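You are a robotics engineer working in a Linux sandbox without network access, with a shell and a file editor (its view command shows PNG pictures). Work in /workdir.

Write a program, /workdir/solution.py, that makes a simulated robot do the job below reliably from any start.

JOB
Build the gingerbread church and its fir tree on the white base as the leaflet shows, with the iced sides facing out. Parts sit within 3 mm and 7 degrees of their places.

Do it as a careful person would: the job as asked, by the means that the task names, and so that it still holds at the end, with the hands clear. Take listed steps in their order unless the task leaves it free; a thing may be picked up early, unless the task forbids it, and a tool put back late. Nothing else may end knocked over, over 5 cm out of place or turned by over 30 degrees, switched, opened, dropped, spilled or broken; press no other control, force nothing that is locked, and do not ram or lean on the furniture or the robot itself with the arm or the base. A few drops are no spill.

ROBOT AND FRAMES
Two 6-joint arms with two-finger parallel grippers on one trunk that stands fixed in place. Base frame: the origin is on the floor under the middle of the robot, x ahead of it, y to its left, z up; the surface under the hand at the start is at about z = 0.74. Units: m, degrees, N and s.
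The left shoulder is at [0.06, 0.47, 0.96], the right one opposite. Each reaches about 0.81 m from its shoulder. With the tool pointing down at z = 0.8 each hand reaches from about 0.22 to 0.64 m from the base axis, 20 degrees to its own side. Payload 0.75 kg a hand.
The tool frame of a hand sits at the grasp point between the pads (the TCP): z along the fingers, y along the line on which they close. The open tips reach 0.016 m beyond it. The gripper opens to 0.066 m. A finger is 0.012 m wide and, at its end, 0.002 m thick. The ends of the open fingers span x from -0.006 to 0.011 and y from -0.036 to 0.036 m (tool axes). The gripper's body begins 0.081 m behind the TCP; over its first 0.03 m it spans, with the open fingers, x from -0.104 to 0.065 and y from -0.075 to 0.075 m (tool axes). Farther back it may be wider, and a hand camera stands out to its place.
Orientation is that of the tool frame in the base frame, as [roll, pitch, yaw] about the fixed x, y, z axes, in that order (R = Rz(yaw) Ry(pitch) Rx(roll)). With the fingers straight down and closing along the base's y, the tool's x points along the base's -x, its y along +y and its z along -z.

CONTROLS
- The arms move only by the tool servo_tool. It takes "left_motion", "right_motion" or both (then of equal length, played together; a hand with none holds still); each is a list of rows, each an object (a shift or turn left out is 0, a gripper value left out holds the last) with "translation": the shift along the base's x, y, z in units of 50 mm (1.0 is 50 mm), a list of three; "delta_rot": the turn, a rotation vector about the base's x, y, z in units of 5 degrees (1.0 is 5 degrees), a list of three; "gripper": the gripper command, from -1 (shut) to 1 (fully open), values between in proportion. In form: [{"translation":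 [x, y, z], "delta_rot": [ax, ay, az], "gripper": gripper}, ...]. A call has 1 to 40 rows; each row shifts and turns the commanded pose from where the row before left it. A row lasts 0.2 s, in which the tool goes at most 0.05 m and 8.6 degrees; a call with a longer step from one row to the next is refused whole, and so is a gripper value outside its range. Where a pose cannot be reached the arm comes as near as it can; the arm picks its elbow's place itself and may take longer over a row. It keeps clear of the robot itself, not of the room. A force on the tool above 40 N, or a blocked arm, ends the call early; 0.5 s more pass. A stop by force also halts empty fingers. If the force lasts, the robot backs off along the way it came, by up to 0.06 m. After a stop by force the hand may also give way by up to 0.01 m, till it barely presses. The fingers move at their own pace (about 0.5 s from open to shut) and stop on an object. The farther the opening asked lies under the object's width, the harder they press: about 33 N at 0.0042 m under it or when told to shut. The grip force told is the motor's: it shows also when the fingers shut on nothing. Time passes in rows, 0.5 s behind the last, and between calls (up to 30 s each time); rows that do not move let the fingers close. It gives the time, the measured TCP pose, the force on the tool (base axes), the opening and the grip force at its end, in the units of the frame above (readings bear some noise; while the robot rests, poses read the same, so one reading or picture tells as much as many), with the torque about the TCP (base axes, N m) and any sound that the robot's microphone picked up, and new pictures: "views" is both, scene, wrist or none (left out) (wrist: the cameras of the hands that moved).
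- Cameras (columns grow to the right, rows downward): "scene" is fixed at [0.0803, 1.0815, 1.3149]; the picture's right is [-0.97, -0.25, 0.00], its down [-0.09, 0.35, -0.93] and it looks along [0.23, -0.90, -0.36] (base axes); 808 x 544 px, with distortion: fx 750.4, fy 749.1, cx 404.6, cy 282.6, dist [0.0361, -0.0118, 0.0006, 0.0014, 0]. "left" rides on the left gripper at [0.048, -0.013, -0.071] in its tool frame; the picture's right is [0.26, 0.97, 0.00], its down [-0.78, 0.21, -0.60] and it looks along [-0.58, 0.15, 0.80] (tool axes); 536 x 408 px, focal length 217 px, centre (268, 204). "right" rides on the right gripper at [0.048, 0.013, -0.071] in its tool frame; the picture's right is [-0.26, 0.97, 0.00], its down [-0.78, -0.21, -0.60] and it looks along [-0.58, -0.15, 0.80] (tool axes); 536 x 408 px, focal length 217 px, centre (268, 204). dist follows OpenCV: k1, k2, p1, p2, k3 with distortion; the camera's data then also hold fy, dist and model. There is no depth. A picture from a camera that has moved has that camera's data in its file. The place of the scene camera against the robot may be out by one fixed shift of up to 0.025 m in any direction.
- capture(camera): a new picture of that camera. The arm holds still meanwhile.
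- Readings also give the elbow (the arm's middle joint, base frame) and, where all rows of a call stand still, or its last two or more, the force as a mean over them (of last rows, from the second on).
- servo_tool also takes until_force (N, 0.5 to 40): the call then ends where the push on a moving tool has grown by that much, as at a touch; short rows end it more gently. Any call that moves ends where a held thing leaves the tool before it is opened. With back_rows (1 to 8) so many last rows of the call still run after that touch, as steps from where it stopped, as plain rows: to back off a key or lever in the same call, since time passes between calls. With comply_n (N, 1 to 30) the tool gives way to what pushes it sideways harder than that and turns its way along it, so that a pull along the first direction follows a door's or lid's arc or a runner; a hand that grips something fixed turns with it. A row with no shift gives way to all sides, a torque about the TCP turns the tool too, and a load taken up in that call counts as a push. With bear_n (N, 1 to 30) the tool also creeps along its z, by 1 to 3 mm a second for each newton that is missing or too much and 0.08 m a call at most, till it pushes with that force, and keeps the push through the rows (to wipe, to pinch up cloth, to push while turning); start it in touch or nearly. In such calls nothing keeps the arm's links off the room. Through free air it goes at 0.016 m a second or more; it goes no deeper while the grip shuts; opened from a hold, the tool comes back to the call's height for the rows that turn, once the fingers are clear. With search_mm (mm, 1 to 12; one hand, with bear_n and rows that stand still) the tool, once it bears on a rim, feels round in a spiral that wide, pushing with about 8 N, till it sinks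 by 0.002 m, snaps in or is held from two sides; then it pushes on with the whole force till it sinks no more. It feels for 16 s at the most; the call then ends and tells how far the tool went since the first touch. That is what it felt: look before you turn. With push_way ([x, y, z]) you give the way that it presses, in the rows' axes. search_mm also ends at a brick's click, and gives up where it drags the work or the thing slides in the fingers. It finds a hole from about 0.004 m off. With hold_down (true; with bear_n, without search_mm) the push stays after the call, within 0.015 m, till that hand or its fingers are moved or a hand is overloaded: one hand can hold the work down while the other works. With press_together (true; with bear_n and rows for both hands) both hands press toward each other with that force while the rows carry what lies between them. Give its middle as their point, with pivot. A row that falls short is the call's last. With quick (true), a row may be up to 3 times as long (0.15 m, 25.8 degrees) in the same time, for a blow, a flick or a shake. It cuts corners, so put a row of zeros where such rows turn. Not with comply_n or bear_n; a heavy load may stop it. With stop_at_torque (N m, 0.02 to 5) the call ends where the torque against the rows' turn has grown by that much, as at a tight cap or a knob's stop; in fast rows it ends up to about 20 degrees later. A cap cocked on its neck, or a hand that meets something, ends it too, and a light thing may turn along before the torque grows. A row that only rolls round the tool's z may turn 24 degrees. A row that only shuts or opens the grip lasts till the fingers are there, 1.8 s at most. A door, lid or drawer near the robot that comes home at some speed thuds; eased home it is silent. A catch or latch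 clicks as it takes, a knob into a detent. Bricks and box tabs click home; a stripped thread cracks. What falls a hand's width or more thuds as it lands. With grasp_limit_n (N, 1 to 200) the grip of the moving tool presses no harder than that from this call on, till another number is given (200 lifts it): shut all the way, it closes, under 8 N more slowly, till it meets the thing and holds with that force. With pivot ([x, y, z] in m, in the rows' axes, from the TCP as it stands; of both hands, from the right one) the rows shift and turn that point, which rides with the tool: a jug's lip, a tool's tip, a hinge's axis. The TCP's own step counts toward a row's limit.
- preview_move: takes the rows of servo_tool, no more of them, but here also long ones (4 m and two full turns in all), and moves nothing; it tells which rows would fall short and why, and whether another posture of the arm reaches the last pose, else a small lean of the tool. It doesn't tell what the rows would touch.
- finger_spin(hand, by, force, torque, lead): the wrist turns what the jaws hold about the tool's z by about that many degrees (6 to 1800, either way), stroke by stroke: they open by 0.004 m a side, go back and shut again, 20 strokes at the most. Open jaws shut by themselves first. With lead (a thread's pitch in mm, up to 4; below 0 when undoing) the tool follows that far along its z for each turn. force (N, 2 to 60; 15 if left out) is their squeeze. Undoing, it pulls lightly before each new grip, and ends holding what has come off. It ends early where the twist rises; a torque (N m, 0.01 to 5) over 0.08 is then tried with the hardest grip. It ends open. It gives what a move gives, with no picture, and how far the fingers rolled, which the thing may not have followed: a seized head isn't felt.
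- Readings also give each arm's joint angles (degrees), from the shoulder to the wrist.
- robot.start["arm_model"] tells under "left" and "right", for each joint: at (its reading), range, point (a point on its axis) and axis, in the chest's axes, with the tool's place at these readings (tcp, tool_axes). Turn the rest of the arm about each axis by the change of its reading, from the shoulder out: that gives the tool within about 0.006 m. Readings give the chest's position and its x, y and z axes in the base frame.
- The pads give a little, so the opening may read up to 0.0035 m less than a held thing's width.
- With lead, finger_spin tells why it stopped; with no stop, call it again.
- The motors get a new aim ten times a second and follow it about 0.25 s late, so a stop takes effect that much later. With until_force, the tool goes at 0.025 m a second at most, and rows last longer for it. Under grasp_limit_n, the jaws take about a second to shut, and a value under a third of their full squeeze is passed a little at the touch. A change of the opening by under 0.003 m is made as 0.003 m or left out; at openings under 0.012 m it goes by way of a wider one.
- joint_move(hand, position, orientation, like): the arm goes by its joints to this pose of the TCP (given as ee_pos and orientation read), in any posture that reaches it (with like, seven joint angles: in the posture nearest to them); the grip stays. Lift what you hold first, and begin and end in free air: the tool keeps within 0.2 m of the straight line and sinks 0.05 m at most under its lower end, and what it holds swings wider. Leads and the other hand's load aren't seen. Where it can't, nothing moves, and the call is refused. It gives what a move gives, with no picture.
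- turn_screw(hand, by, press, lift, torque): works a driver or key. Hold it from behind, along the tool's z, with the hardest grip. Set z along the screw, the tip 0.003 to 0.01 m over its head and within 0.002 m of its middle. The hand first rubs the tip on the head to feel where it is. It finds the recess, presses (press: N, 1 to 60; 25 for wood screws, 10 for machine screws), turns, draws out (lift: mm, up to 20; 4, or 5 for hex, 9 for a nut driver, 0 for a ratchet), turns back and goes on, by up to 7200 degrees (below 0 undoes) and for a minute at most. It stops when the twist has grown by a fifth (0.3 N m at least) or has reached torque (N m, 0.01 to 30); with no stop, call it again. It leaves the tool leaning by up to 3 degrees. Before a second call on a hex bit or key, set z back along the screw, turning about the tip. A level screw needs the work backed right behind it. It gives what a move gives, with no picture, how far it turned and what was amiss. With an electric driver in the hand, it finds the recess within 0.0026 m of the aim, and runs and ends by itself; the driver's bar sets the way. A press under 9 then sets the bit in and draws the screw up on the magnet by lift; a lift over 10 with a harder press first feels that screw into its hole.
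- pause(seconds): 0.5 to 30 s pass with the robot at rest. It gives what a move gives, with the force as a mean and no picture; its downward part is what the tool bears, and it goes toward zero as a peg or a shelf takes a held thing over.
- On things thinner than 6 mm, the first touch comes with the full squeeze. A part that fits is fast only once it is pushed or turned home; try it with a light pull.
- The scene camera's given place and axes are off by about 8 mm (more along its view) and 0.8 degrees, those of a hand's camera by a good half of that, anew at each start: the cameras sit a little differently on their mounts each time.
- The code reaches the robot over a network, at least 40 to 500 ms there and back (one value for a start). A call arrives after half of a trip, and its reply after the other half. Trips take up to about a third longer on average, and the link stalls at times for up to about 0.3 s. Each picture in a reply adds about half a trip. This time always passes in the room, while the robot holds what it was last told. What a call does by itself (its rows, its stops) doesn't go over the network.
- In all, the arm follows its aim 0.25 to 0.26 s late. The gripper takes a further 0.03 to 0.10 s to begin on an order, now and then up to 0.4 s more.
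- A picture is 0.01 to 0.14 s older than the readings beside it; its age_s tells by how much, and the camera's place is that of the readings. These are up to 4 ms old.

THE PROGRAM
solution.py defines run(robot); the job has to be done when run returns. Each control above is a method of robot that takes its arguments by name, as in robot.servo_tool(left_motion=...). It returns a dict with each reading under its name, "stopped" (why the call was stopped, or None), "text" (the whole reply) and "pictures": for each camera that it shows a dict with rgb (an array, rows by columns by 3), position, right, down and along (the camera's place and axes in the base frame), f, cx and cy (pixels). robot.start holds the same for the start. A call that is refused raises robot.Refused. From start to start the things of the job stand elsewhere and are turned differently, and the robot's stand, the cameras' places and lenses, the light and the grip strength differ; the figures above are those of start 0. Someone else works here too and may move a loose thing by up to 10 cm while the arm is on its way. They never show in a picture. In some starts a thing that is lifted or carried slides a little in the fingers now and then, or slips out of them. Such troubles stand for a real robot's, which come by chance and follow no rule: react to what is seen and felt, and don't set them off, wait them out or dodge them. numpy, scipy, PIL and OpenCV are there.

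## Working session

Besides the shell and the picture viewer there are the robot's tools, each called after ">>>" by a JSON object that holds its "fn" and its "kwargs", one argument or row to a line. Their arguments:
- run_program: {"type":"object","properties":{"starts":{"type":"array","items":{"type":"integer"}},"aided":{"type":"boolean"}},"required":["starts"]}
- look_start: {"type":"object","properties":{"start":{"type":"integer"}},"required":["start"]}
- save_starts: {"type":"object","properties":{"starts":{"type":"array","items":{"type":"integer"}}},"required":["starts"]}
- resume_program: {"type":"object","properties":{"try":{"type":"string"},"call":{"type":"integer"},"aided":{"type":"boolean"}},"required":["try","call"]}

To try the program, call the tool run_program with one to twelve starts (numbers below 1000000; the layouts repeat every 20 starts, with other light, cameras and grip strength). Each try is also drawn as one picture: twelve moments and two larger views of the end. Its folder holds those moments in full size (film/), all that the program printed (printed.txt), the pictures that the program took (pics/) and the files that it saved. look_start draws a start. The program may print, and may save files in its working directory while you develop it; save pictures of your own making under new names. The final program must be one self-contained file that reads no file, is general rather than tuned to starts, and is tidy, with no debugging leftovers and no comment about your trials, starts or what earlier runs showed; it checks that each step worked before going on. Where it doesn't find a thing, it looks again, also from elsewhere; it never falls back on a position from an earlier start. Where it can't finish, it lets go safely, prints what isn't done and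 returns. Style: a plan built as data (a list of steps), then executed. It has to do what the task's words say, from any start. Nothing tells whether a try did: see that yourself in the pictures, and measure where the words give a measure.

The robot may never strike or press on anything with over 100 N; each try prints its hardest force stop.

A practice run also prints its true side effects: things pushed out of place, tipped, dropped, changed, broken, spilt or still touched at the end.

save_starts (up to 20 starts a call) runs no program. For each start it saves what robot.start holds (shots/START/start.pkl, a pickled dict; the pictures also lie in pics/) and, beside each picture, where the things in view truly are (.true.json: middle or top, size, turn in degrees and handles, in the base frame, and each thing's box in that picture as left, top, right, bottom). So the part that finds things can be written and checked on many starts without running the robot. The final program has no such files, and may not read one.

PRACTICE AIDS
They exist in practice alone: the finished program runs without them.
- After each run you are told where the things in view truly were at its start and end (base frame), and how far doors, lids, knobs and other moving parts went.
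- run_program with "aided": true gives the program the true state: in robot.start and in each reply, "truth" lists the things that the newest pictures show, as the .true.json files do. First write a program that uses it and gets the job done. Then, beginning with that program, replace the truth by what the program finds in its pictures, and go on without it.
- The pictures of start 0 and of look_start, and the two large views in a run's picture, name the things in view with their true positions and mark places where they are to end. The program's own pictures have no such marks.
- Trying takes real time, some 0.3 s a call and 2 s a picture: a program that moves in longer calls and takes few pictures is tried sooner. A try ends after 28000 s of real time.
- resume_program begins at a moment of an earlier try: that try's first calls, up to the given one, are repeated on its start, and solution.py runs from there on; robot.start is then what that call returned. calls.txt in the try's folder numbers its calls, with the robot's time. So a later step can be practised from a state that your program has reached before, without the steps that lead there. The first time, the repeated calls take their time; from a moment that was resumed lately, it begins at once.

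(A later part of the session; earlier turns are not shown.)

```bash
cd /workdir && cat src/a_geom.py src/c_render.py src/d_match.py
```

```text
from collections import namedtuple
from functools import partial
from itertools import product

import cv2
import numpy as np
from scipy.spatial import KDTree
from scipy.spatial.distance import cdist
from scipy.spatial.transform import Rotation

cv2.setNumThreads(1)

# ---------------------------------------------------------------- geometry
# Lengths are in millimetres and angles in radians; a pose is a 4 x 4 matrix.

DEG = np.pi / 180
HOOK = [lambda *a: None] * 2  # DEV
note = lambda *a: HOOK[0](*a)  # DEV
UP = np.array([0.0, 0.0, 1.0])


def about(axis, angle):
    """Rotation matrices about a coordinate axis, for one angle or many."""
    i, j = (axis + 1) % 3, (axis + 2) % 3
    out = np.zeros(np.shape(angle) + (3, 3))
    out[..., axis, axis] = 1
    out[..., i, i] = out[..., j, j] = np.cos(angle)
    out[..., j, i], out[..., i, j] = np.sin(angle), -np.sin(angle)
    return out


rx, ry, rz = (partial(about, axis) for axis in range(3))


def rot(vector):
    return cv2.Rodrigues(np.asarray(vector, float))[0]


def rotvec(matrix):
    return Rotation.from_matrix(matrix).as_rotvec()


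def pose(position=(0, 0, 0), rotation=np.eye(3)):
    out = np.zeros(np.broadcast_shapes(np.shape(position)[:-1], np.shape(rotation)[:-2]) + (4, 4))
    out[..., :3, :3], out[..., :3, 3], out[..., 3, 3] = rotation, position, 1
    return out


def at(x, y, z=0.0, yaw=0.0):
    """An upright pose; the yaw is in degrees."""
    return pose((x, y, z), rz(yaw * DEG))


def inv(frame):
    return pose(-frame[:3, :3].T @ frame[:3, 3], frame[:3, :3].T)


def apply(frame, points):
    turned = np.asarray(points, float) @ np.swapaxes(frame[..., :3, :3], -1, -2)
    return turned + (frame[:3, 3] if frame.ndim == 2 else frame[..., None, :3, 3])


def shifted(frame, by):
    return pose(frame[..., :3, 3] + by, frame[..., :3, :3])


def twist(step):
    """The pose made of a shift and a rotation vector."""
    return pose(step[:3], rot(step[3:]))


def untwist(frame):
    return np.r_[frame[:3, 3], rotvec(frame[:3, :3])]


def gap(a, b):
    """Shift and turn that lead from pose b to pose a, in the outer axes."""
    return np.r_[a[:3, 3] - b[:3, 3], rotvec(a[:3, :3] @ b[:3, :3].T)]


def yaw_of(frame):
    return np.arctan2(frame[1, 0], frame[0, 0])


def norm(vector):
    return float(np.linalg.norm(vector))


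def orthonormal(columns):
    u, _, v = np.linalg.svd(np.array(columns, float).T)
    return u @ v


def spread(shift, turn):
    """Six standard deviations, from millimetres and degrees."""
    return np.r_[np.broadcast_to(shift, 3), np.broadcast_to(turn, 3) * DEG].astype(float)
from a_geom import *  # DEV

# ---------------------------------------------------------------- drawing the model


class Face:
    """A flat patch of one colour; loops that run the other way round are holes. Rounded ones are not shaded."""

    def __init__(self, loops, colour, rounded=False):
        self.loops = [np.array(loop, float) for loop in loops]
        first = self.loops[0]
        normal = np.cross(first, np.roll(first, -1, 0)).sum(0)
        self.normal, self.colour, self.rounded = normal / norm(normal), colour, rounded


class Mesh:
    """Faces packed into arrays."""

    def __init__(self, faces):
        self.faces = faces
        self.tails = np.vstack([loop for f in faces for loop in f.loops])
        self.heads = np.vstack([np.roll(loop, -1, 0) for f in faces for loop in f.loops])
        self.cuts = np.cumsum([0] + [sum(map(len, f.loops)) for f in faces])
        self.normals = np.array([f.normal for f in faces])
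        self.colours = np.array([f.colour for f in faces], float)
        self.rounded = np.array([f.rounded for f in faces])


class Lens:
    def __init__(self, f, cx, cy, width, height):
        self.f, self.centre, self.width, self.height = f, np.array([cx, cy]), width, height

    def scaled(self, k):
        cx, cy = (self.centre + 0.5) * k - 0.5
        return Lens(self.f * k, cx, cy, int(self.width * k), int(self.height * k))

    def project(self, points):
        return points[..., :2] / np.maximum(points[..., 2:], 1e-3) * self.f + self.centre

    def rays(self, pixels):
        flat = (np.asarray(pixels, float) - self.centre) / self.f
        return np.concatenate([flat, np.ones_like(flat[..., :1])], -1)


NEAR = 4.0


def clip_near(loop):
    out = []
    for a, b in zip(loop, np.roll(loop, -1, 0)):
        if a[2] >= NEAR:
            out.append(a)
        if (a[2] >= NEAR) != (b[2] >= NEAR):
            out.append(a + (b - a) * (NEAR - a[2]) / (b[2] - a[2]))
    return np.array(out).reshape(-1, 3)


def covered(tails, heads, left, top, width, height):
    """The pixel centres of a window that lie inside the given outline."""
    rows = np.arange(top, top + height)
    edge, row = np.nonzero((tails[:, 1:] <= rows) != (heads[:, 1:] <= rows))
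    a, run = tails[edge], heads[edge] - tails[edge]
    x = a[:, 0] + (rows[row] - a[:, 1]) * run[:, 0] / run[:, 1]
    winding = np.zeros((height, width + 1), np.int8)
    column = np.clip(np.ceil(x) - left, 0, width).astype(int)
    np.add.at(winding, (row, column), np.sign(run[:, 1]).astype(np.int8))
    return np.cumsum(winding, 1, dtype=np.int8)[:, :width] != 0


def render(lens, camera, bodies):
    """Draws (mesh, pose) pairs: face numbers, 1 / depth, each face's colour and its body."""
    face_at = np.zeros((lens.height, lens.width), np.int16)
    nearness = np.zeros(face_at.shape, np.float32)
    colours, owners = [np.zeros(3)], [-1]
    limit = np.array([lens.width, lens.height])
    us = ((np.arange(lens.width) - lens.centre[0]) / lens.f).astype(np.float32)
    vs = ((np.arange(lens.height) - lens.centre[1]) / lens.f).astype(np.float32)[:, None]
    for number, (mesh, place) in enumerate(bodies):
        local = inv(camera) @ place
        tails, normals = apply(local, mesh.tails), mesh.normals @ local[:3, :3].T
        starts = mesh.cuts[:-1]
        offsets = (normals * tails[starts]).sum(1)
        closest = np.minimum.reduceat(tails[:, 2], starts)
        farthest = np.maximum.reduceat(tails[:, 2], starts)
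        flat_tails, flat_heads = lens.project(tails), lens.project(apply(local, mesh.heads))
        shade = np.where(mesh.rounded, 0.8, 0.55 + 0.45 * np.clip(mesh.normals @ place[2, :3], -0.4, 1))
        for i in np.nonzero((offsets < -1e-3) & (farthest > NEAR))[0]:
            if closest[i] < NEAR:
                loops = [lens.project(clip_near(apply(local, loop))) for loop in mesh.faces[i].loops]
                a, b = np.vstack(loops), np.vstack([np.roll(loop, -1, 0) for loop in loops])
            else:
                a, b = flat_tails[starts[i]:mesh.cuts[i + 1]], flat_heads[starts[i]:mesh.cuts[i + 1]]
            left, top = np.clip(np.ceil(a.min(0)), 0, limit).astype(int)
            right, bottom = np.clip(np.ceil(a.max(0)), 0, limit).astype(int)
            if right <= left or bottom <= top:
                continue
            plane = (normals[i] / offsets[i]).astype(np.float32)
            near = (plane[0] * us[left:right] + plane[2]) + plane[1] * vs[top:bottom]
            window = nearness[top:bottom, left:right]
            shown = covered(a, b, left, top, right - left, bottom - top) & (near > window)
            np.copyto(window, near, where=shown)
            np.copyto(face_at[top:bottom, left:right], len(colours), where=shown)
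            colours.append(mesh.colours[i] * shade[i])
            owners.append(number)
    return face_at, nearness, np.array(colours, np.float32), np.array(owners)


class Drawing:
    """The model as a camera would show it, with each pixel's nearest body and depth."""

    def __init__(self, lens, camera, bodies, fineness=2):
        face_at, nearness, colours, owners = render(lens.scaled(fineness), camera, bodies)
        packed = np.c_[np.clip(colours, 0, 255), 255 * (owners <= 0)].astype(np.uint8)
        packed[owners <= 0, :3] = self.ground = bodies[0][0].colours[0].astype(np.float32)
        large = packed.view(np.uint32)[:, 0][face_at].view(np.uint8).reshape(*face_at.shape, 4)
        small = cv2.resize(large, (lens.width, lens.height), interpolation=cv2.INTER_AREA).astype(np.float32)
        self.rgb, self.bare = small[..., :3], small[..., 3:] / 255
        middle = (slice(fineness // 2, None, fineness),) * 2
        self.nearness = nearness[middle]
        self.owner = owners[face_at[middle]]

    def over(self, backdrop):
        """The drawing with this backdrop in place of the first body, the ground."""
        return self.rgb + self.bare * (backdrop - self.ground)
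from c_render import *  # DEV

# ---------------------------------------------------------------- fitting the model to a picture

CONTRASTS = np.array([[0.3, 0.55, 0.15], [1.3, -1.1, -0.2], [-0.3, -0.5, 0.8]], np.float32)
STEP = 0.5  # pixels between the samples of a profile across an edge
HALF = 6  # samples on either side of the edge
ALIKE = 0.42  # hues that differ by less count as the same
GLARE = 0.6  # pixels by which a bright patch spreads over a black one


def hue(rgb):
    """Colour without brightness."""
    log = np.log(np.maximum(rgb, 0) + 12.0)
    return np.stack([log[..., 0] - log[..., 1], log[..., 2] - log[..., 1]], -1)


def edge_points(rgb, usable, most):
    """Pixels on the edges of a drawing, with the direction across each."""
    contrast = rgb @ CONTRASTS.T
    gx, gy = (cv2.Scharr(contrast, -1, *d, scale=1 / 32) for d in ((1, 0), (0, 1)))
    xx, yy, xy = (np.einsum("ijk,ijk->ij", a, b) for a, b in ((gx, gx), (gy, gy), (gx, gy)))
    power = xx + yy
    v, u = np.nonzero((power > 50) & usable)
    xx, yy, xy = (cv2.GaussianBlur(m, (5, 5), 1.0)[v, u] for m in (xx, yy, xy))
    angle = 0.5 * np.arctan2(2 * xy, xx - yy)
    across = np.c_[np.cos(angle), np.sin(angle)]
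    du, dv = np.rint(across).astype(int).T
    keep = (power[v, u] >= power[v + dv, u + du]) & (power[v, u] > power[v - dv, u - du])
    keep = np.nonzero(keep & (np.hypot(xx - yy, 2 * xy) > 0.6 * (xx + yy)))[0]
    keep = np.random.default_rng(0).permutation(keep)[:most]
    return np.c_[u, v][keep], across[keep]


def profiles(image, pixels, across, half):
    at = pixels[:, None] + (np.arange(-half, half + 1) * STEP)[:, None] * across[:, None]
    return cv2.remap(image, at.astype(np.float32), None, cv2.INTER_CUBIC, borderMode=cv2.BORDER_REPLICATE)


def slide(drawn, seen, reach):
    """Where along each seen profile the drawn one fits best (pixels), and how well (up to 1)."""
    window = np.exp(-0.5 * ((np.arange(2 * HALF) - HALF + 0.5) / 3.6) ** 2).astype(np.float32)
    want, have = (np.diff(p @ CONTRASTS.T, axis=1) for p in (drawn, seen))
    weighted = want * window[:, None]
    own = (weighted * want).sum((1, 2))[:, None]
    count = 2 * reach + 1
    power = (have * have).sum(2)
    cross = np.stack([np.einsum("ijk,ijk->i", weighted, have[:, k:k + 2 * HALF]) for k in range(count)], 1)
    other = np.stack([power[:, k:k + 2 * HALF] @ window for k in range(count)], 1)
    likeness = cross / np.sqrt(own * (other + 0.04 * own) + 1e-6)
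    want_hue, have_hue = hue(drawn), hue(seen)
    dough = np.minimum(want_hue[:, 2, :1], want_hue[:, -3, :1]) > 0.35  # on both sides: either may be the lighter
    likeness = np.where(dough, np.maximum(likeness, -0.9 * likeness), likeness)
    wrong = sum(np.linalg.norm(have_hue[:, k:k + count] - want_hue[:, k, None], axis=2) for k in (2, 2 * HALF - 2))
    score = likeness - 0.6 * np.maximum(wrong - 0.3, 0)
    best = np.argmax(score - 0.12 * np.linspace(-1, 1, count) ** 2, 1)
    rows, inner = np.arange(len(best)), np.clip(best, 1, count - 2)
    before, here, after = (likeness[rows, inner + k] for k in (-1, 0, 1))
    fine = np.clip(0.5 * (after - before) / np.maximum(2 * here - before - after, 1e-3), -1, 1)
    return (inner + fine - reach) * STEP, np.where(best == inner, score[rows, best], 0)


def backdrop(rgb, free, ground):
    """What lies behind the things, continued from the free pixels around them."""
    blend = np.dstack([rgb * free[..., None], free]).astype(np.float32)
    blend = cv2.blur(blend, (13, 13)) + 0.02 * cv2.blur(blend, (41, 41)) + np.float32(1e-4 * np.r_[ground, 1])
    return blend[..., :3] / blend[..., 3:]


def balanced(rgb, drawn, where):
    """The picture with the brightness and the colour cast of the drawing."""
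    seen, drawn = rgb[where][::5], drawn[where][::5]
    ratio = ((seen + 2) / (drawn + 2))[np.linalg.norm(hue(seen) - hue(drawn), axis=1) < ALIKE]
    ratio = np.vstack([ratio[(ratio[:, 1] > 0.4) & (ratio[:, 1] < 2.2)], np.ones((9, 3), np.float32)])
    return rgb / (np.median(ratio / ratio[:, 1:2], 0) * np.median(ratio[:, 1]))


def shrunk(mask, by):
    return cv2.erode(mask.astype(np.uint8), np.ones((2 * by + 1,) * 2, np.uint8), borderValue=0) > 0


class Matches:
    """Edge points of the model (in their body's frame) and the line in the picture where each lies.

    The first body is the ground: it is replaced by what the picture shows.
    """

    def __init__(self, rgb, hidden, lens, camera, bodies, reach, scale=1.0, fineness=3, most=6000):
        small = lens.scaled(scale)
        size = (small.width, small.height)
        rgb = cv2.resize(rgb.astype(np.float32), size, interpolation=cv2.INTER_AREA)
        hidden = cv2.resize(hidden.astype(np.float32), size, interpolation=cv2.INTER_AREA) > 0
        if scale < 1:
            rgb = cv2.GaussianBlur(rgb, (5, 5), 0.55)
        drawing = Drawing(small, camera, bodies, fineness)
        free = shrunk(drawing.owner <= 0, int(reach) + 1)
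        rgb = balanced(rgb, drawing.rgb, ~hidden & (drawing.owner > 0))
        drawn = cv2.GaussianBlur(drawing.over(backdrop(rgb, free & ~hidden, drawing.ground)), (5, 5), 0.65)
        pixels, across = edge_points(drawn, shrunk(~hidden, 2) & ~shrunk(drawing.owner <= 0, 1), most)
        if len(pixels) == 0:
            pixels, across = np.full((1, 2), 3), np.array([[1.0, 0.0]])
        steps = int(reach / STEP)
        wanted = profiles(drawn, pixels, across, HALF)
        offset, self.score = slide(wanted, profiles(rgb, pixels, across, HALF + steps), steps)
        before, after = wanted[:, HALF - 3].sum(1), wanted[:, HALF + 3].sum(1)
        offset += GLARE * scale * (after - before) / (after + before + 1)
        beside = np.rint(pixels[:, None] + np.array([0, -1, 1, -1.8, 1.8])[:, None] * across[:, None]).astype(int)
        near = drawing.nearness[beside[..., 1], beside[..., 0]]
        u, v = beside[np.arange(len(beside)), np.argmax(near * [1, 0.997, 0.997, 0.985, 0.985], 1)].T
        self.body = np.maximum(drawing.owner[v, u], 0)
        world = apply(camera, small.rays(pixels) / np.maximum(drawing.nearness[v, u], 1e-4)[:, None])
        back = np.array([inv(place) for _, place in bodies])[self.body]
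        self.points = np.einsum("nij,nj->ni", back[:, :3, :3], world) + back[:, :3, 3]
        self.seen = (pixels + offset[:, None] * across + 0.5) / scale - 0.5
        self.across = across
        self.miss = offset / scale  # DEV
        shown = (drawing.owner > 0) & ~hidden
        alike = np.linalg.norm(hue(drawn[shown]) - hue(rgb[shown]), axis=1) < ALIKE
        self.area, self.alike = (np.bincount(drawing.owner[shown], w, len(bodies)) / scale ** 2 for w in (None, alike))
```

```bash
cd /workdir && cat src/h_arm.py src/i_plan.py
```

```text
from g_world import *  # DEV

# ---------------------------------------------------------------- driving an arm

STICTION = np.array([0.14, 0.82, 0.3, 0.03, 0.05, 0.0]) * DEG  # how far each joint's aim has to lead it
PAD = np.array([4.0, 0.0, 10.0])  # the middle of the fingers' hold, in the tool's frame


class Trouble(Exception):
    """A step did not come out as it should."""


class Lost(Trouble):
    """A thing is not where it was believed to be."""

    def __init__(self, thing, how):
        super().__init__(f"the {thing.name} {how}")
        self.thing = thing


def between(path, shift=30.0, turn=6.0):
    """Joint angles along a path, in steps of at most so many millimetres and degrees."""
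    out = []
    for a, b in zip(path, path[1:]):
        tools = chain("left", np.linspace(a, b, 7))[0]
        far = np.linalg.norm(np.diff(tools[:, :3], axis=0), axis=1).sum(0)
        count = int(max(far[3] / shift, norm(far[:3]) / np.sqrt(2) / (turn * DEG))) + 1
        out += list(np.linspace(a, b, count + 1)[1:])
    return np.array(out).reshape(-1, 6)


class Arm(ArmModel):
    def __init__(self, robot, world, hand):
        super().__init__(world, hand)
        self.robot, self.held, self.view = robot, None, None
        self.read(robot.start)
        self.wanted = self.aim = self.q
        self.lead = np.zeros(6)
        self.slack, self.unsure = np.zeros(6), 5.0  # how far the joints come to rest off their aim, and the doubt of it

    def read(self, reply):
        self.reply = reply
        if self.hand in reply["pictures"]:
            self.view = View(reply["pictures"][self.hand])
            told = self.view.told @ inv(camera_mount(self.hand))
        else:
            turn = Rotation.from_euler("xyz", reply[self.hand + "_orientation"], degrees=True)
            told = pose(np.array(reply[self.hand + "_ee_pos"]) * 1000, turn.as_matrix())
        self.moved_to(joints(self.hand, told))
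        self.opening = reply[self.hand + "_grip_width"] * 1000
        self.squeeze = reply[self.hand + "_grip_force"]
        self.force = np.array(reply[self.hand + "_wrist_force"])

    def rows(self, path, pace):
        """Rows along a path of joint angles, eased at its ends, with each aim ahead of its joint by the stiction."""
        stops = [self.wanted, *between([self.wanted, *path], 44 * pace, 7.8 * min(1.0, 1.5 * pace))]
        if len(stops) > 2 and pace > 0.15:
            ending = np.outer([0.55, 0.85, 1], stops[-1] - stops[-2]) + stops[-2]
            stops = [stops[0], 0.6 * stops[0] + 0.4 * stops[1], *stops[1:-1], *ending]
        rows = []
        for q in stops[1:]:
            self.lead = np.clip(self.lead + 20 * (q - self.wanted), -STICTION, STICTION)
            last, self.wanted, self.aim = self.aim, q, q + self.lead + self.slack
            step = gap(*chain(self.hand, [self.aim, last])[0])
            count = int(max(norm(step[:3]) / 49.5, norm(step[3:]) / (8.5 * DEG))) + 1
            rows += [{"translation": (step[:3] / 50 / count).tolist(),
                      "delta_rot": (step[3:] / DEG / 5 / count).tolist()} for _ in range(count)]
        return rows

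    def move(self, path=(), opening=None, look=None, pace=1.0, rest=0, touching=False):
        """Follows a path of joint angles, then looks at a thing (or, with True, at whatever is there)."""
        self.unsure += 0.1 + np.abs(np.diff([self.wanted, *path], axis=0)).sum(0).max() / (6 * DEG)
        rows = self.rows(path, pace) + [{} for _ in range(rest if len(path) else max(rest, 1))]
        if opening is not None:
            rows[0]["gripper"] = float(np.clip(2 * opening / WIDEST - 1, -1, 1))
        for first in range(0, len(rows), 40):
            views = "wrist" if look and first + 40 >= len(rows) else "none"
            self.read(self.robot.servo_tool(**{self.hand + "_motion": rows[first:first + 40]}, views=views))
            stopped = self.reply["stopped"] or "commanded pose" in self.reply["text"]
            if stopped:
                note("STOP", self.reply["stopped"], self.reply["text"][:300])  # DEV
                self.wanted, self.aim, self.lead = self.q, self.q + self.slack, np.zeros(6)
            if self.held and self.squeeze < 1.5:
                raise Lost(self.held, "slipped out of the fingers")
            if stopped:
                raise Trouble(f"the {self.hand} arm was stopped")
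        HOOK[1](self, len(path), pace, touching)  # DEV
        if len(path) and not touching:
            gain = self.unsure / (self.unsure + 1 + 6 * pace)
            self.slack, self.unsure = self.slack + gain * (self.wanted - self.q), (1 - gain) * self.unsure
        if not touching:
            self.wanted = self.q
        if look:
            self.study(self.held if look is True else look)

    def look(self, thing=True):
        self.move(look=thing, touching=True)

    def study(self, thing=None):
        """Fits the model to the newest picture of this hand's camera, allowing for the thing to have shifted."""
        self.other.read(self.reply)
        self.view.hide_hands(self.camera.pose, (self, self.other))
        if thing and isinstance(thing.parent, Arm):
            self.world.explain(self.view, self, thing, spread((3, 0.5, 3), (2, 8, 2)), inv(thing.local) @ pose(PAD))
            thing.unsettle(spread((0.15, 0.05, 0.15), (0.3, 0.3, 0.2)), inv(thing.local) @ pose(PAD))
        else:
            self.world.explain(self.view, self, thing, spread(4, 6))

    def straight(self, *tools):
        """Joint angles that lead the tool straight through these poses."""
        path, last = [], self.tool_at(self.wanted)
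        for tool in tools:
            step = gap(tool, last)
            count = int(max(norm(step[:3]) / 20, norm(step[3:]) / (6 * DEG))) + 1
            path += [pose(last[:3, 3] + step[:3] * k / count, rot(step[3:] * k / count) @ last[:3, :3])
                     for k in range(1, count + 1)]
            last = tool
        path = self.joints_for(np.array(path))
        if leeway(path).min() < -9 or np.abs(np.diff([self.wanted, *path], axis=0)).max() > 60 * DEG:
            raise Trouble(f"the {self.hand} hand cannot reach there")
        return path

    def settle(self, tool, within=0.7, tries=3):
        """Nudges the tool until its readings put it at the pose."""
        for _ in range(tries):
            off = gap(tool, self.pose)
            if norm(off[:3]) < within and norm(off[3:]) < within * DEG:
                return
            self.move(self.straight(tool), pace=0.1)
from h_arm import *  # DEV

# ---------------------------------------------------------------- finding free ways and good grips

ROOM = 22.0  # kept around everything on the way
STAND_OFF = 40.0  # from here the open hand goes straight to its grip
LIFT = 28.0  # a part is drawn straight up this far


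def box_balls(shape, frame):
    """Small balls along the edges of a shape's boxes."""
    points = []
    for middle, half in shape.boxes:
        grid = np.array(list(product(*[np.linspace(-1, 1, int(h / 9) + 2) if h > 5 else [0.0] for h in half])))
        points.append(middle + grid[np.abs(grid).max(1) == 1] * (half - 3))
    points = apply(frame, np.vstack(points))
    return np.c_[points, np.full(len(points), 4.5)]


def arm_balls(arm, q, balls):
    """Middles and radii of the given balls of the hand and of balls along the forearm."""
    tool, points, _ = chain(arm.hand, q + arm.errors(q))
    forearm = points[:, 2:3] + np.linspace(0, 1, 7)[:, None] * (points[:, 3:4] - points[:, 2:3])
    return np.concatenate([apply(tool, balls[:, :3]), forearm], 1), np.r_[balls[:, 3], np.full(7, 38.0)]


class Obstacles:
    """The things as boxes, a slope for the leaflet that leans behind them, and the other arm at its poses."""

    def __init__(self, arm, without=(), other_at=None):
        self.arm, other = arm, arm.other
        self.boxes = [(thing.pose @ pose(middle), half) for thing in arm.world.things
                      if thing is not arm.held and thing not in without for middle, half in thing.shape.boxes]
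        back = max(frame[0, 3] + np.abs(frame[0, :3]) @ half for frame, half in self.boxes[1:])
        slope = pose((back + 30, 0, arm.world.things[0].pose[2, 3]), ry(-50 * DEG)) @ pose((200, 0, -100))
        self.boxes.append((slope, np.array([200, 1000, 100])))
        q = other.q[None] if other_at is None else other.joints_for(np.array(other_at))
        middles, radii = arm_balls(other, q, hand_balls(other.opening))
        self.other = np.vstack(middles), np.tile(radii, len(q))

    def from_other(self, q, balls):
        """For each set of joint angles, how far the arm is from the other one (up to 40 mm)."""
        (middles, radii), (others, sizes) = arm_balls(self.arm, q, balls), self.other
        least = np.full(len(q), 40.0)
        near = (others.max(0) + 120 > middles.min(1)) & (others.min(0) - 120 < middles.max(1))
        for k in np.nonzero(near.all(1))[0]:
            least[k] = min(least[k], (cdist(middles[k], others) - radii[:, None] - sizes).min() - 10)
        return least

    def gaps(self, q, balls):
        """For each set of joint angles, how far the arm is from the nearest obstacle (up to 40 mm)."""
        middles, radii = arm_balls(self.arm, q, balls)
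        least = self.from_other(q, balls)
        low, high = (middles - radii[:, None]).min(1) - 40, (middles + radii[:, None]).max(1) + 40
        for frame, half in self.boxes:
            reach = np.abs(frame[:3, :3]) @ half
            near = ((frame[:3, 3] + reach > low) & (frame[:3, 3] - reach < high)).all(1)
            if near.any():
                out = np.abs(apply(inv(frame), middles[near])) - half
                apart = np.linalg.norm(np.maximum(out, 0), axis=-1) + np.minimum(out.max(-1), 0)
                least[near] = np.minimum(least[near], (apart - radii).min(1))
        return least

    def hidden(self, eyes, points):
        """For each place of a camera, the share of the points that it cannot see."""
        rays = eyes[:, None] - points
        rays /= np.linalg.norm(rays, axis=-1, keepdims=True)
        samples = (points + np.arange(10, 140, 7)[:, None, None, None] * rays).reshape(-1, 3)
        blocked = KDTree(self.other[0]).query(samples, distance_upper_bound=12)[0] < 12
        for frame, half in self.boxes:
            if norm(frame[:3, 3] - points.mean(0)) < 170:
                blocked |= (np.abs(apply(inv(frame), samples)) < half).all(1)
        return blocked.reshape(-1, *rays.shape[:2]).any(0).mean(1)


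def route(arm, goal, opening=None):
    """A path of joint angles to the goal that keeps the arm and its load clear of everything."""
    balls = hand_balls(arm.opening if opening is None else opening)
    if arm.held:
        balls = np.vstack([balls, box_balls(arm.held.shape, arm.held.local)])
    obstacles, chance = Obstacles(arm), np.random.default_rng(0)
    end_gaps = obstacles.gaps(np.array([arm.wanted, goal]), balls) - 1.5
    rise_and_fold = np.array([[0, -1, 0, 0, 1, 0], [0, -1, 1.6, 0, -0.6, 0]]) * DEG
    paths = [[arm.wanted, goal]]
    for size in np.linspace(3, 45, 500):
        shares = np.abs(chance.normal(0, 0.12, (2, 1))) * [[1], [-1]] + [[0], [1]]
        vias = arm.wanted + shares * (goal - arm.wanted) + chance.uniform(0, size, (2, 2)) @ rise_and_fold
        vias = np.clip(vias + chance.normal(0, 0.12 * size * DEG, (2, 6)), LOWEST + 4 * DEG, HIGHEST - 4 * DEG)
        paths.append([arm.wanted, *vias, goal])
    best = (-np.inf, None)
    for path in paths:
        for shift, turn in ((60, 30), (12, 6)):
            q = between(path, shift, turn)
            tips = chain(arm.hand, np.vstack([arm.wanted, goal, q]))[0][:, :3, 3]
            needed = np.minimum(ROOM, (end_gaps + 0.25 * cdist(tips[2:], tips[:2])).min(1))
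            spare = (obstacles.gaps(q, balls) - needed).min()
            if spare <= best[0]:
                break
        else:
            best = (spare, path[1:])
            if spare >= 0:
                break
    if best[0] < -8:
        raise Trouble(f"there is no free way for the {arm.hand} arm")
    return best[1]


def travel(arm, tool, opening=None, look=None):
    """Goes to a pose by a free way; an empty other arm that is in that way makes room first."""
    goal = arm.joints_for(tool)
    passing = Obstacles(arm).from_other(between([arm.wanted, goal], 40, 20), hand_balls(WIDEST))
    if not arm.other.held and passing.min() < (40 if arm.held else 25):
        park(arm.other)
    arm.move(route(arm, goal, opening), opening, look)


def parking(arm):
    return pose(shoulder(arm.hand) + (190, 0, 80), DOWN)


def park(arm):
    if norm(gap(parking(arm), arm.pose)[:3]) > 40:
        arm.move(route(arm, arm.joints_for(parking(arm))))


def backed(tool, by=STAND_OFF):
    return tool @ pose((0, 0, -by))


def viewpoint(arm, points, towards, distance, other_at=None):
    """A free tool pose whose camera sees the points, as nearly as it can from one of the given directions."""
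    lens, middle, towards = arm.view.lens, points.mean(0), np.array(towards, float)
    ray = lens.rays((lens.width / 2, 0.25 * lens.height))
    onto_ray = orthonormal([(1, 0, 0), np.cross(ray, (1, 0, 0)) / norm(ray), ray / norm(ray)]).T
    turns = rz(np.arange(0, 360, 20) * DEG)
    axes = (turns[:, None] @ ry(np.pi + np.arange(5, 96, 13) * DEG)).reshape(-1, 1, 3, 3)
    cameras = np.vstack([pose(middle - axes[..., 2] * (distance + farther), axes @ turns @ onto_ray)
                         for farther in (0, 35, 75, 125, 190)])
    q = arm.joints_for(cameras @ inv(arm.camera.local))
    effort = np.where(leeway(q) > 5, 0.3 * np.abs(q - arm.q).max(-1) + 0.3 * cameras[..., 2, 1], np.inf)
    rolls = np.arange(len(q)), effort.argmin(1)
    cameras, q, costs = np.r_[[arm.camera.pose], cameras[rolls]], np.r_[[arm.q], q[rolls]], np.r_[-0.25, effort[rolls]]
    u, v = np.clip(lens.project(apply(inv(arm.camera.pose), points)), 0, (lens.width - 1, lens.height - 1)).astype(int).T
    costs[0] += 6 * np.mean(~shrunk(hand_mask(lens, arm.camera.local, arm.opening) == 0, 22)[v, u])
    sights = cameras[:, :3, 3] - middle
    costs += 2 * np.sqrt(2 * cdist(sights, towards, "cosine").min(1)) + np.abs(np.linalg.norm(sights, axis=1) - distance) / 70
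    some = np.argsort(costs)[:min(200, np.isfinite(costs).sum())]
    obstacles = Obstacles(arm, [arm.other.held], other_at)
    some = some[obstacles.gaps(q[some], hand_balls(WIDEST)) > 28]
    if not len(some):
        return None
    return arm.tool_at(q[some[np.argmin(costs[some] + 4 * obstacles.hidden(cameras[some, :3, 3], points))]])


# tool: its pose in the part's frame; bite: how far under the width the fingers are told to close
Grip = namedtuple("Grip", "tool width opening bite flat cost")


def grips_at(spots, yaws, tilts, width, opening, bite, flat=True):
    """Grips on spots (x, y, z, cost) of a part, closing along its y turned by a yaw, leaning sideways."""
    return [Grip(pose(spot[:3], rz(yaw * DEG) @ ry(tilt * DEG) @ DOWN) @ pose(-PAD), width, opening, bite, flat,
                 spot[3] + (tilt / 45) ** 2) for spot, yaw, tilt in product(spots, yaws, tilts)]


def plate_grips(*spots, bite=3.0):
    spots = {(x * sign, 0, z, cost) for x, z, cost in spots for sign in (-1, 1)}
    return grips_at(sorted(spots), (0, 180), range(-80, 81, 10), 8.0, 26.0, bite)


GRIPS = {
    GABLE: plate_grips((0, 78, 0), (20, 68, 0.6)),
    LONG_WALL: plate_grips((0, 52, 0), (10, 55, 0.5), (25, 55, 1.2), (44, 55, 2.5)),
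    NARROW_WALL: plate_grips((0, 108, 0), (10, 116, 0.5), (8, 88, 0.4)),
    WIDE_WALL: plate_grips((0, 108, 0), (0, 117, 0.2), (7, 118, 0.4), (15, 116, 0.7), (14, 88, 0.7)),
    TREE_FOOT: plate_grips((0, 26, 0), (12, 40, 0.8)),
    SPIRE_FOOT: plate_grips((0, 23, 0), (10.5, 44, 0.8)),
    TREE_TOP: plate_grips((0, 55, 0), (0, 34, 0.5), bite=1.2),
    SPIRE_TOP: plate_grips((0, 64, 0), (0, 40, 0.5)),
    ROOF: grips_at([(0, 0, 17.5, 0)], range(0, 360, 15), range(-50, 51, 10), 20.0, 44.0, 3.0, flat=False),
    STICK: grips_at([(x, 0, 3, abs(x) / 30) for x in (-20, 0, 20)], (0, 180), range(-50, 51, 10), 10.2, 28.0, 1.7),
    LID: grips_at([(0, 0, 12, 0)], (90, 270), range(-60, 61, 10), 58.0, WIDEST, 4.0),
}


def strain(arm, part, tools, openings):
    """How ill each row of tool poses suits the arm: infinite if out of reach or not free."""
    q, obstacles = arm.joints_for(tools), Obstacles(arm, [part], other_at=[parking(arm.other)])
    spare, costs = leeway(q).min(1), np.full(len(q), np.inf)
    smooth = np.abs(np.diff(q, axis=1)).max((1, 2)) < 70 * DEG
    for opening in set(openings):
        fit = (spare > 0) & smooth & np.equal(openings, opening)
        if fit.any():
            gaps = obstacles.gaps(q[fit].reshape(-1, 6), hand_balls(opening)).reshape(fit.sum(), -1).min(1)
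            costs[fit] = np.where(gaps > 0.5, 3 * np.exp(-spare[fit] / 8) + 3 * np.exp(-np.abs(gaps) / 4), np.inf)
    return costs


def slackened(grip):
    """The opening that lets go of a part."""
    return min(WIDEST, grip.width + 10)


def taking_costs(arm, part, places, grips):
    """For each grip, the cost of taking the part from a place; with one grip, for each of many places."""
    tools = places @ np.array([grip.tool for grip in grips])
    openings = np.broadcast_to([grip.opening for grip in grips], len(tools))
    return strain(arm, part, np.stack([backed(tools), tools, shifted(tools, UP * LIFT)], 1), openings)


def placing_costs(arm, part, ways, grips):
    """For each grip, the cost of the best of the ways into the place, and which that is."""
    tools = ways[:, None] @ np.array([grip.tool for grip in grips])[:, None]
    tools = np.concatenate([tools, backed(tools[:, :, -1:], 30)], 2)
    costs = np.array([strain(arm, part, some, [slackened(grip) for grip in grips]) for some in tools])
    return costs.min(0) + [grip.cost for grip in grips], costs.argmin(0)


# One arm takes the part with a grip and either goes one of the ways or leaves it to a taker at a meeting place.
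Transfer = namedtuple("Transfer", "cost part arm grip way meeting taker second", defaults=[None] * 7)
RELAY_COST = 2.5


def hands_apart(first, second):
    balls = [hand_balls(grip.opening) for grip in (first, second)]
    middles = [apply(grip.tool, own[:, :3]) for grip, own in zip((first, second), balls)]
    return (cdist(*middles) - 1.15 * (balls[0][:, 3:] + balls[1][:, 3])).min() > 5


def meeting_in_air(arm, taker, part, first, second):
    """The cost and the pose at which one hand best passes the part to the other."""
    tips = [apply(grip.tool, PAD) for grip in (first, second)]
    if first.tool[:3, 2] @ second.tool[:3, 2] > 0.6 or norm(tips[0] - tips[1]) < 14 or not hands_apart(first, second):
        return np.inf, None
    height = arm.world.things[0].pose[2, 3] + 235
    turns = (rz(np.arange(0, 360, 30) * DEG)[:, None] @ ry(np.arange(-90, 91, 30) * DEG)).reshape(-1, 3, 3)
    places = np.vstack([pose((x, y, height), turns) for x, y in product((220, 300), (-70, 0, 70))]) @ pose(-tips[1])
    q = [hand.joints_for(np.stack([places @ grip.tool, backed(places @ grip.tool)], 1))
         for hand, grip in ((arm, first), (taker, second))]
    costs = sum(3 * np.exp(-leeway(own).min(1) / 12) for own in q) + 0.3 * (1 - places[:, 2, 2])
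    best = np.argmin(costs)
    return costs[best] + sum(taking_costs(hand, part, places[best], [grip])[0]
                             for hand, grip in ((arm, first), (taker, second))), places[best]


def meeting_on_mat(arm, taker, part, first, second):
    """The cost and the pose of the best free spot to put the part down and take it anew."""
    mat, *others = arm.world.things
    reach = norm(part.shape.boxes[0, 1, :2])
    low, high = mat.extent
    spots = np.array(list(product(*[np.arange(a + reach, b - reach, 30) for a, b in zip(low, high)])))
    taken = np.vstack([box_balls(thing.shape, thing.pose) for thing in others if thing is not part])
    spots = spots[cdist(spots, taken[:, :2]).min(1) > reach + 15]
    places = np.array([mat.pose @ at(x, y, 0, yaw) for x, y in spots for yaw in range(0, 360, 30)]).reshape(-1, 4, 4)
    spare = np.minimum(*[leeway(hand.joints_for(places @ grip.tool)) for hand, grip in ((arm, first), (taker, second))])
    places = places[np.argsort(-spare)[:12]]
    costs = sum(taking_costs(hand, part, places, [grip]) for hand, grip in ((arm, first), (taker, second)))
    return min(zip(costs, places), key=lambda option: option[0], default=(np.inf, None))


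def best_transfer(arms, parts, ways):
    """The cheapest way to bring one of the parts to its place, directly or by a change of grip."""
    best, starts = Transfer(np.inf), []
    for part, arm in product(parts, arms):
        if arm.held or arm.other.held:
            if arm.held is not part:
                continue
            grips, taking = [arm.grip._replace(tool=inv(part.local))], np.zeros(1)
        else:
            grips = GRIPS[part.shape]
            taking = taking_costs(arm, part, part.pose, grips)
        placing, way = placing_costs(arm, part, ways, grips)
        k = np.argmin(taking + placing)
        if taking[k] + placing[k] < best.cost:
            best = Transfer(taking[k] + placing[k], part, arm, grips[k], way[k])
        starts.append((part, arm, grips, taking + [0.4 * min(grip.cost, 4) for grip in grips]))
    for (part, arm, grips, taking), taker in product(starts, arms):
        meet = meeting_in_air if part.shape.stand else meeting_on_mat
        if taking.min() + RELAY_COST > best.cost or (taker is arm and part.shape.stand):
            continue
        seconds = GRIPS[part.shape]
        costs = RELAY_COST + taking[:, None] + placing_costs(taker, part, ways, seconds)[0]
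        tried = 0
        for i, j in zip(*np.unravel_index(np.argsort(costs, None), costs.shape)):
            if costs[i, j] >= best.cost or tried > 12:
                break
            cost, meeting = meet(arm, taker, part, grips[i], seconds[j])
            tried += meeting is not None
            if costs[i, j] + cost < best.cost:
                best = Transfer(costs[i, j] + cost, part, arm, grips[i], None, meeting, taker, seconds[j])
    if best.cost == np.inf:
        raise Trouble(f"no arm can bring the {parts[0].name} to its place")
    return best
```

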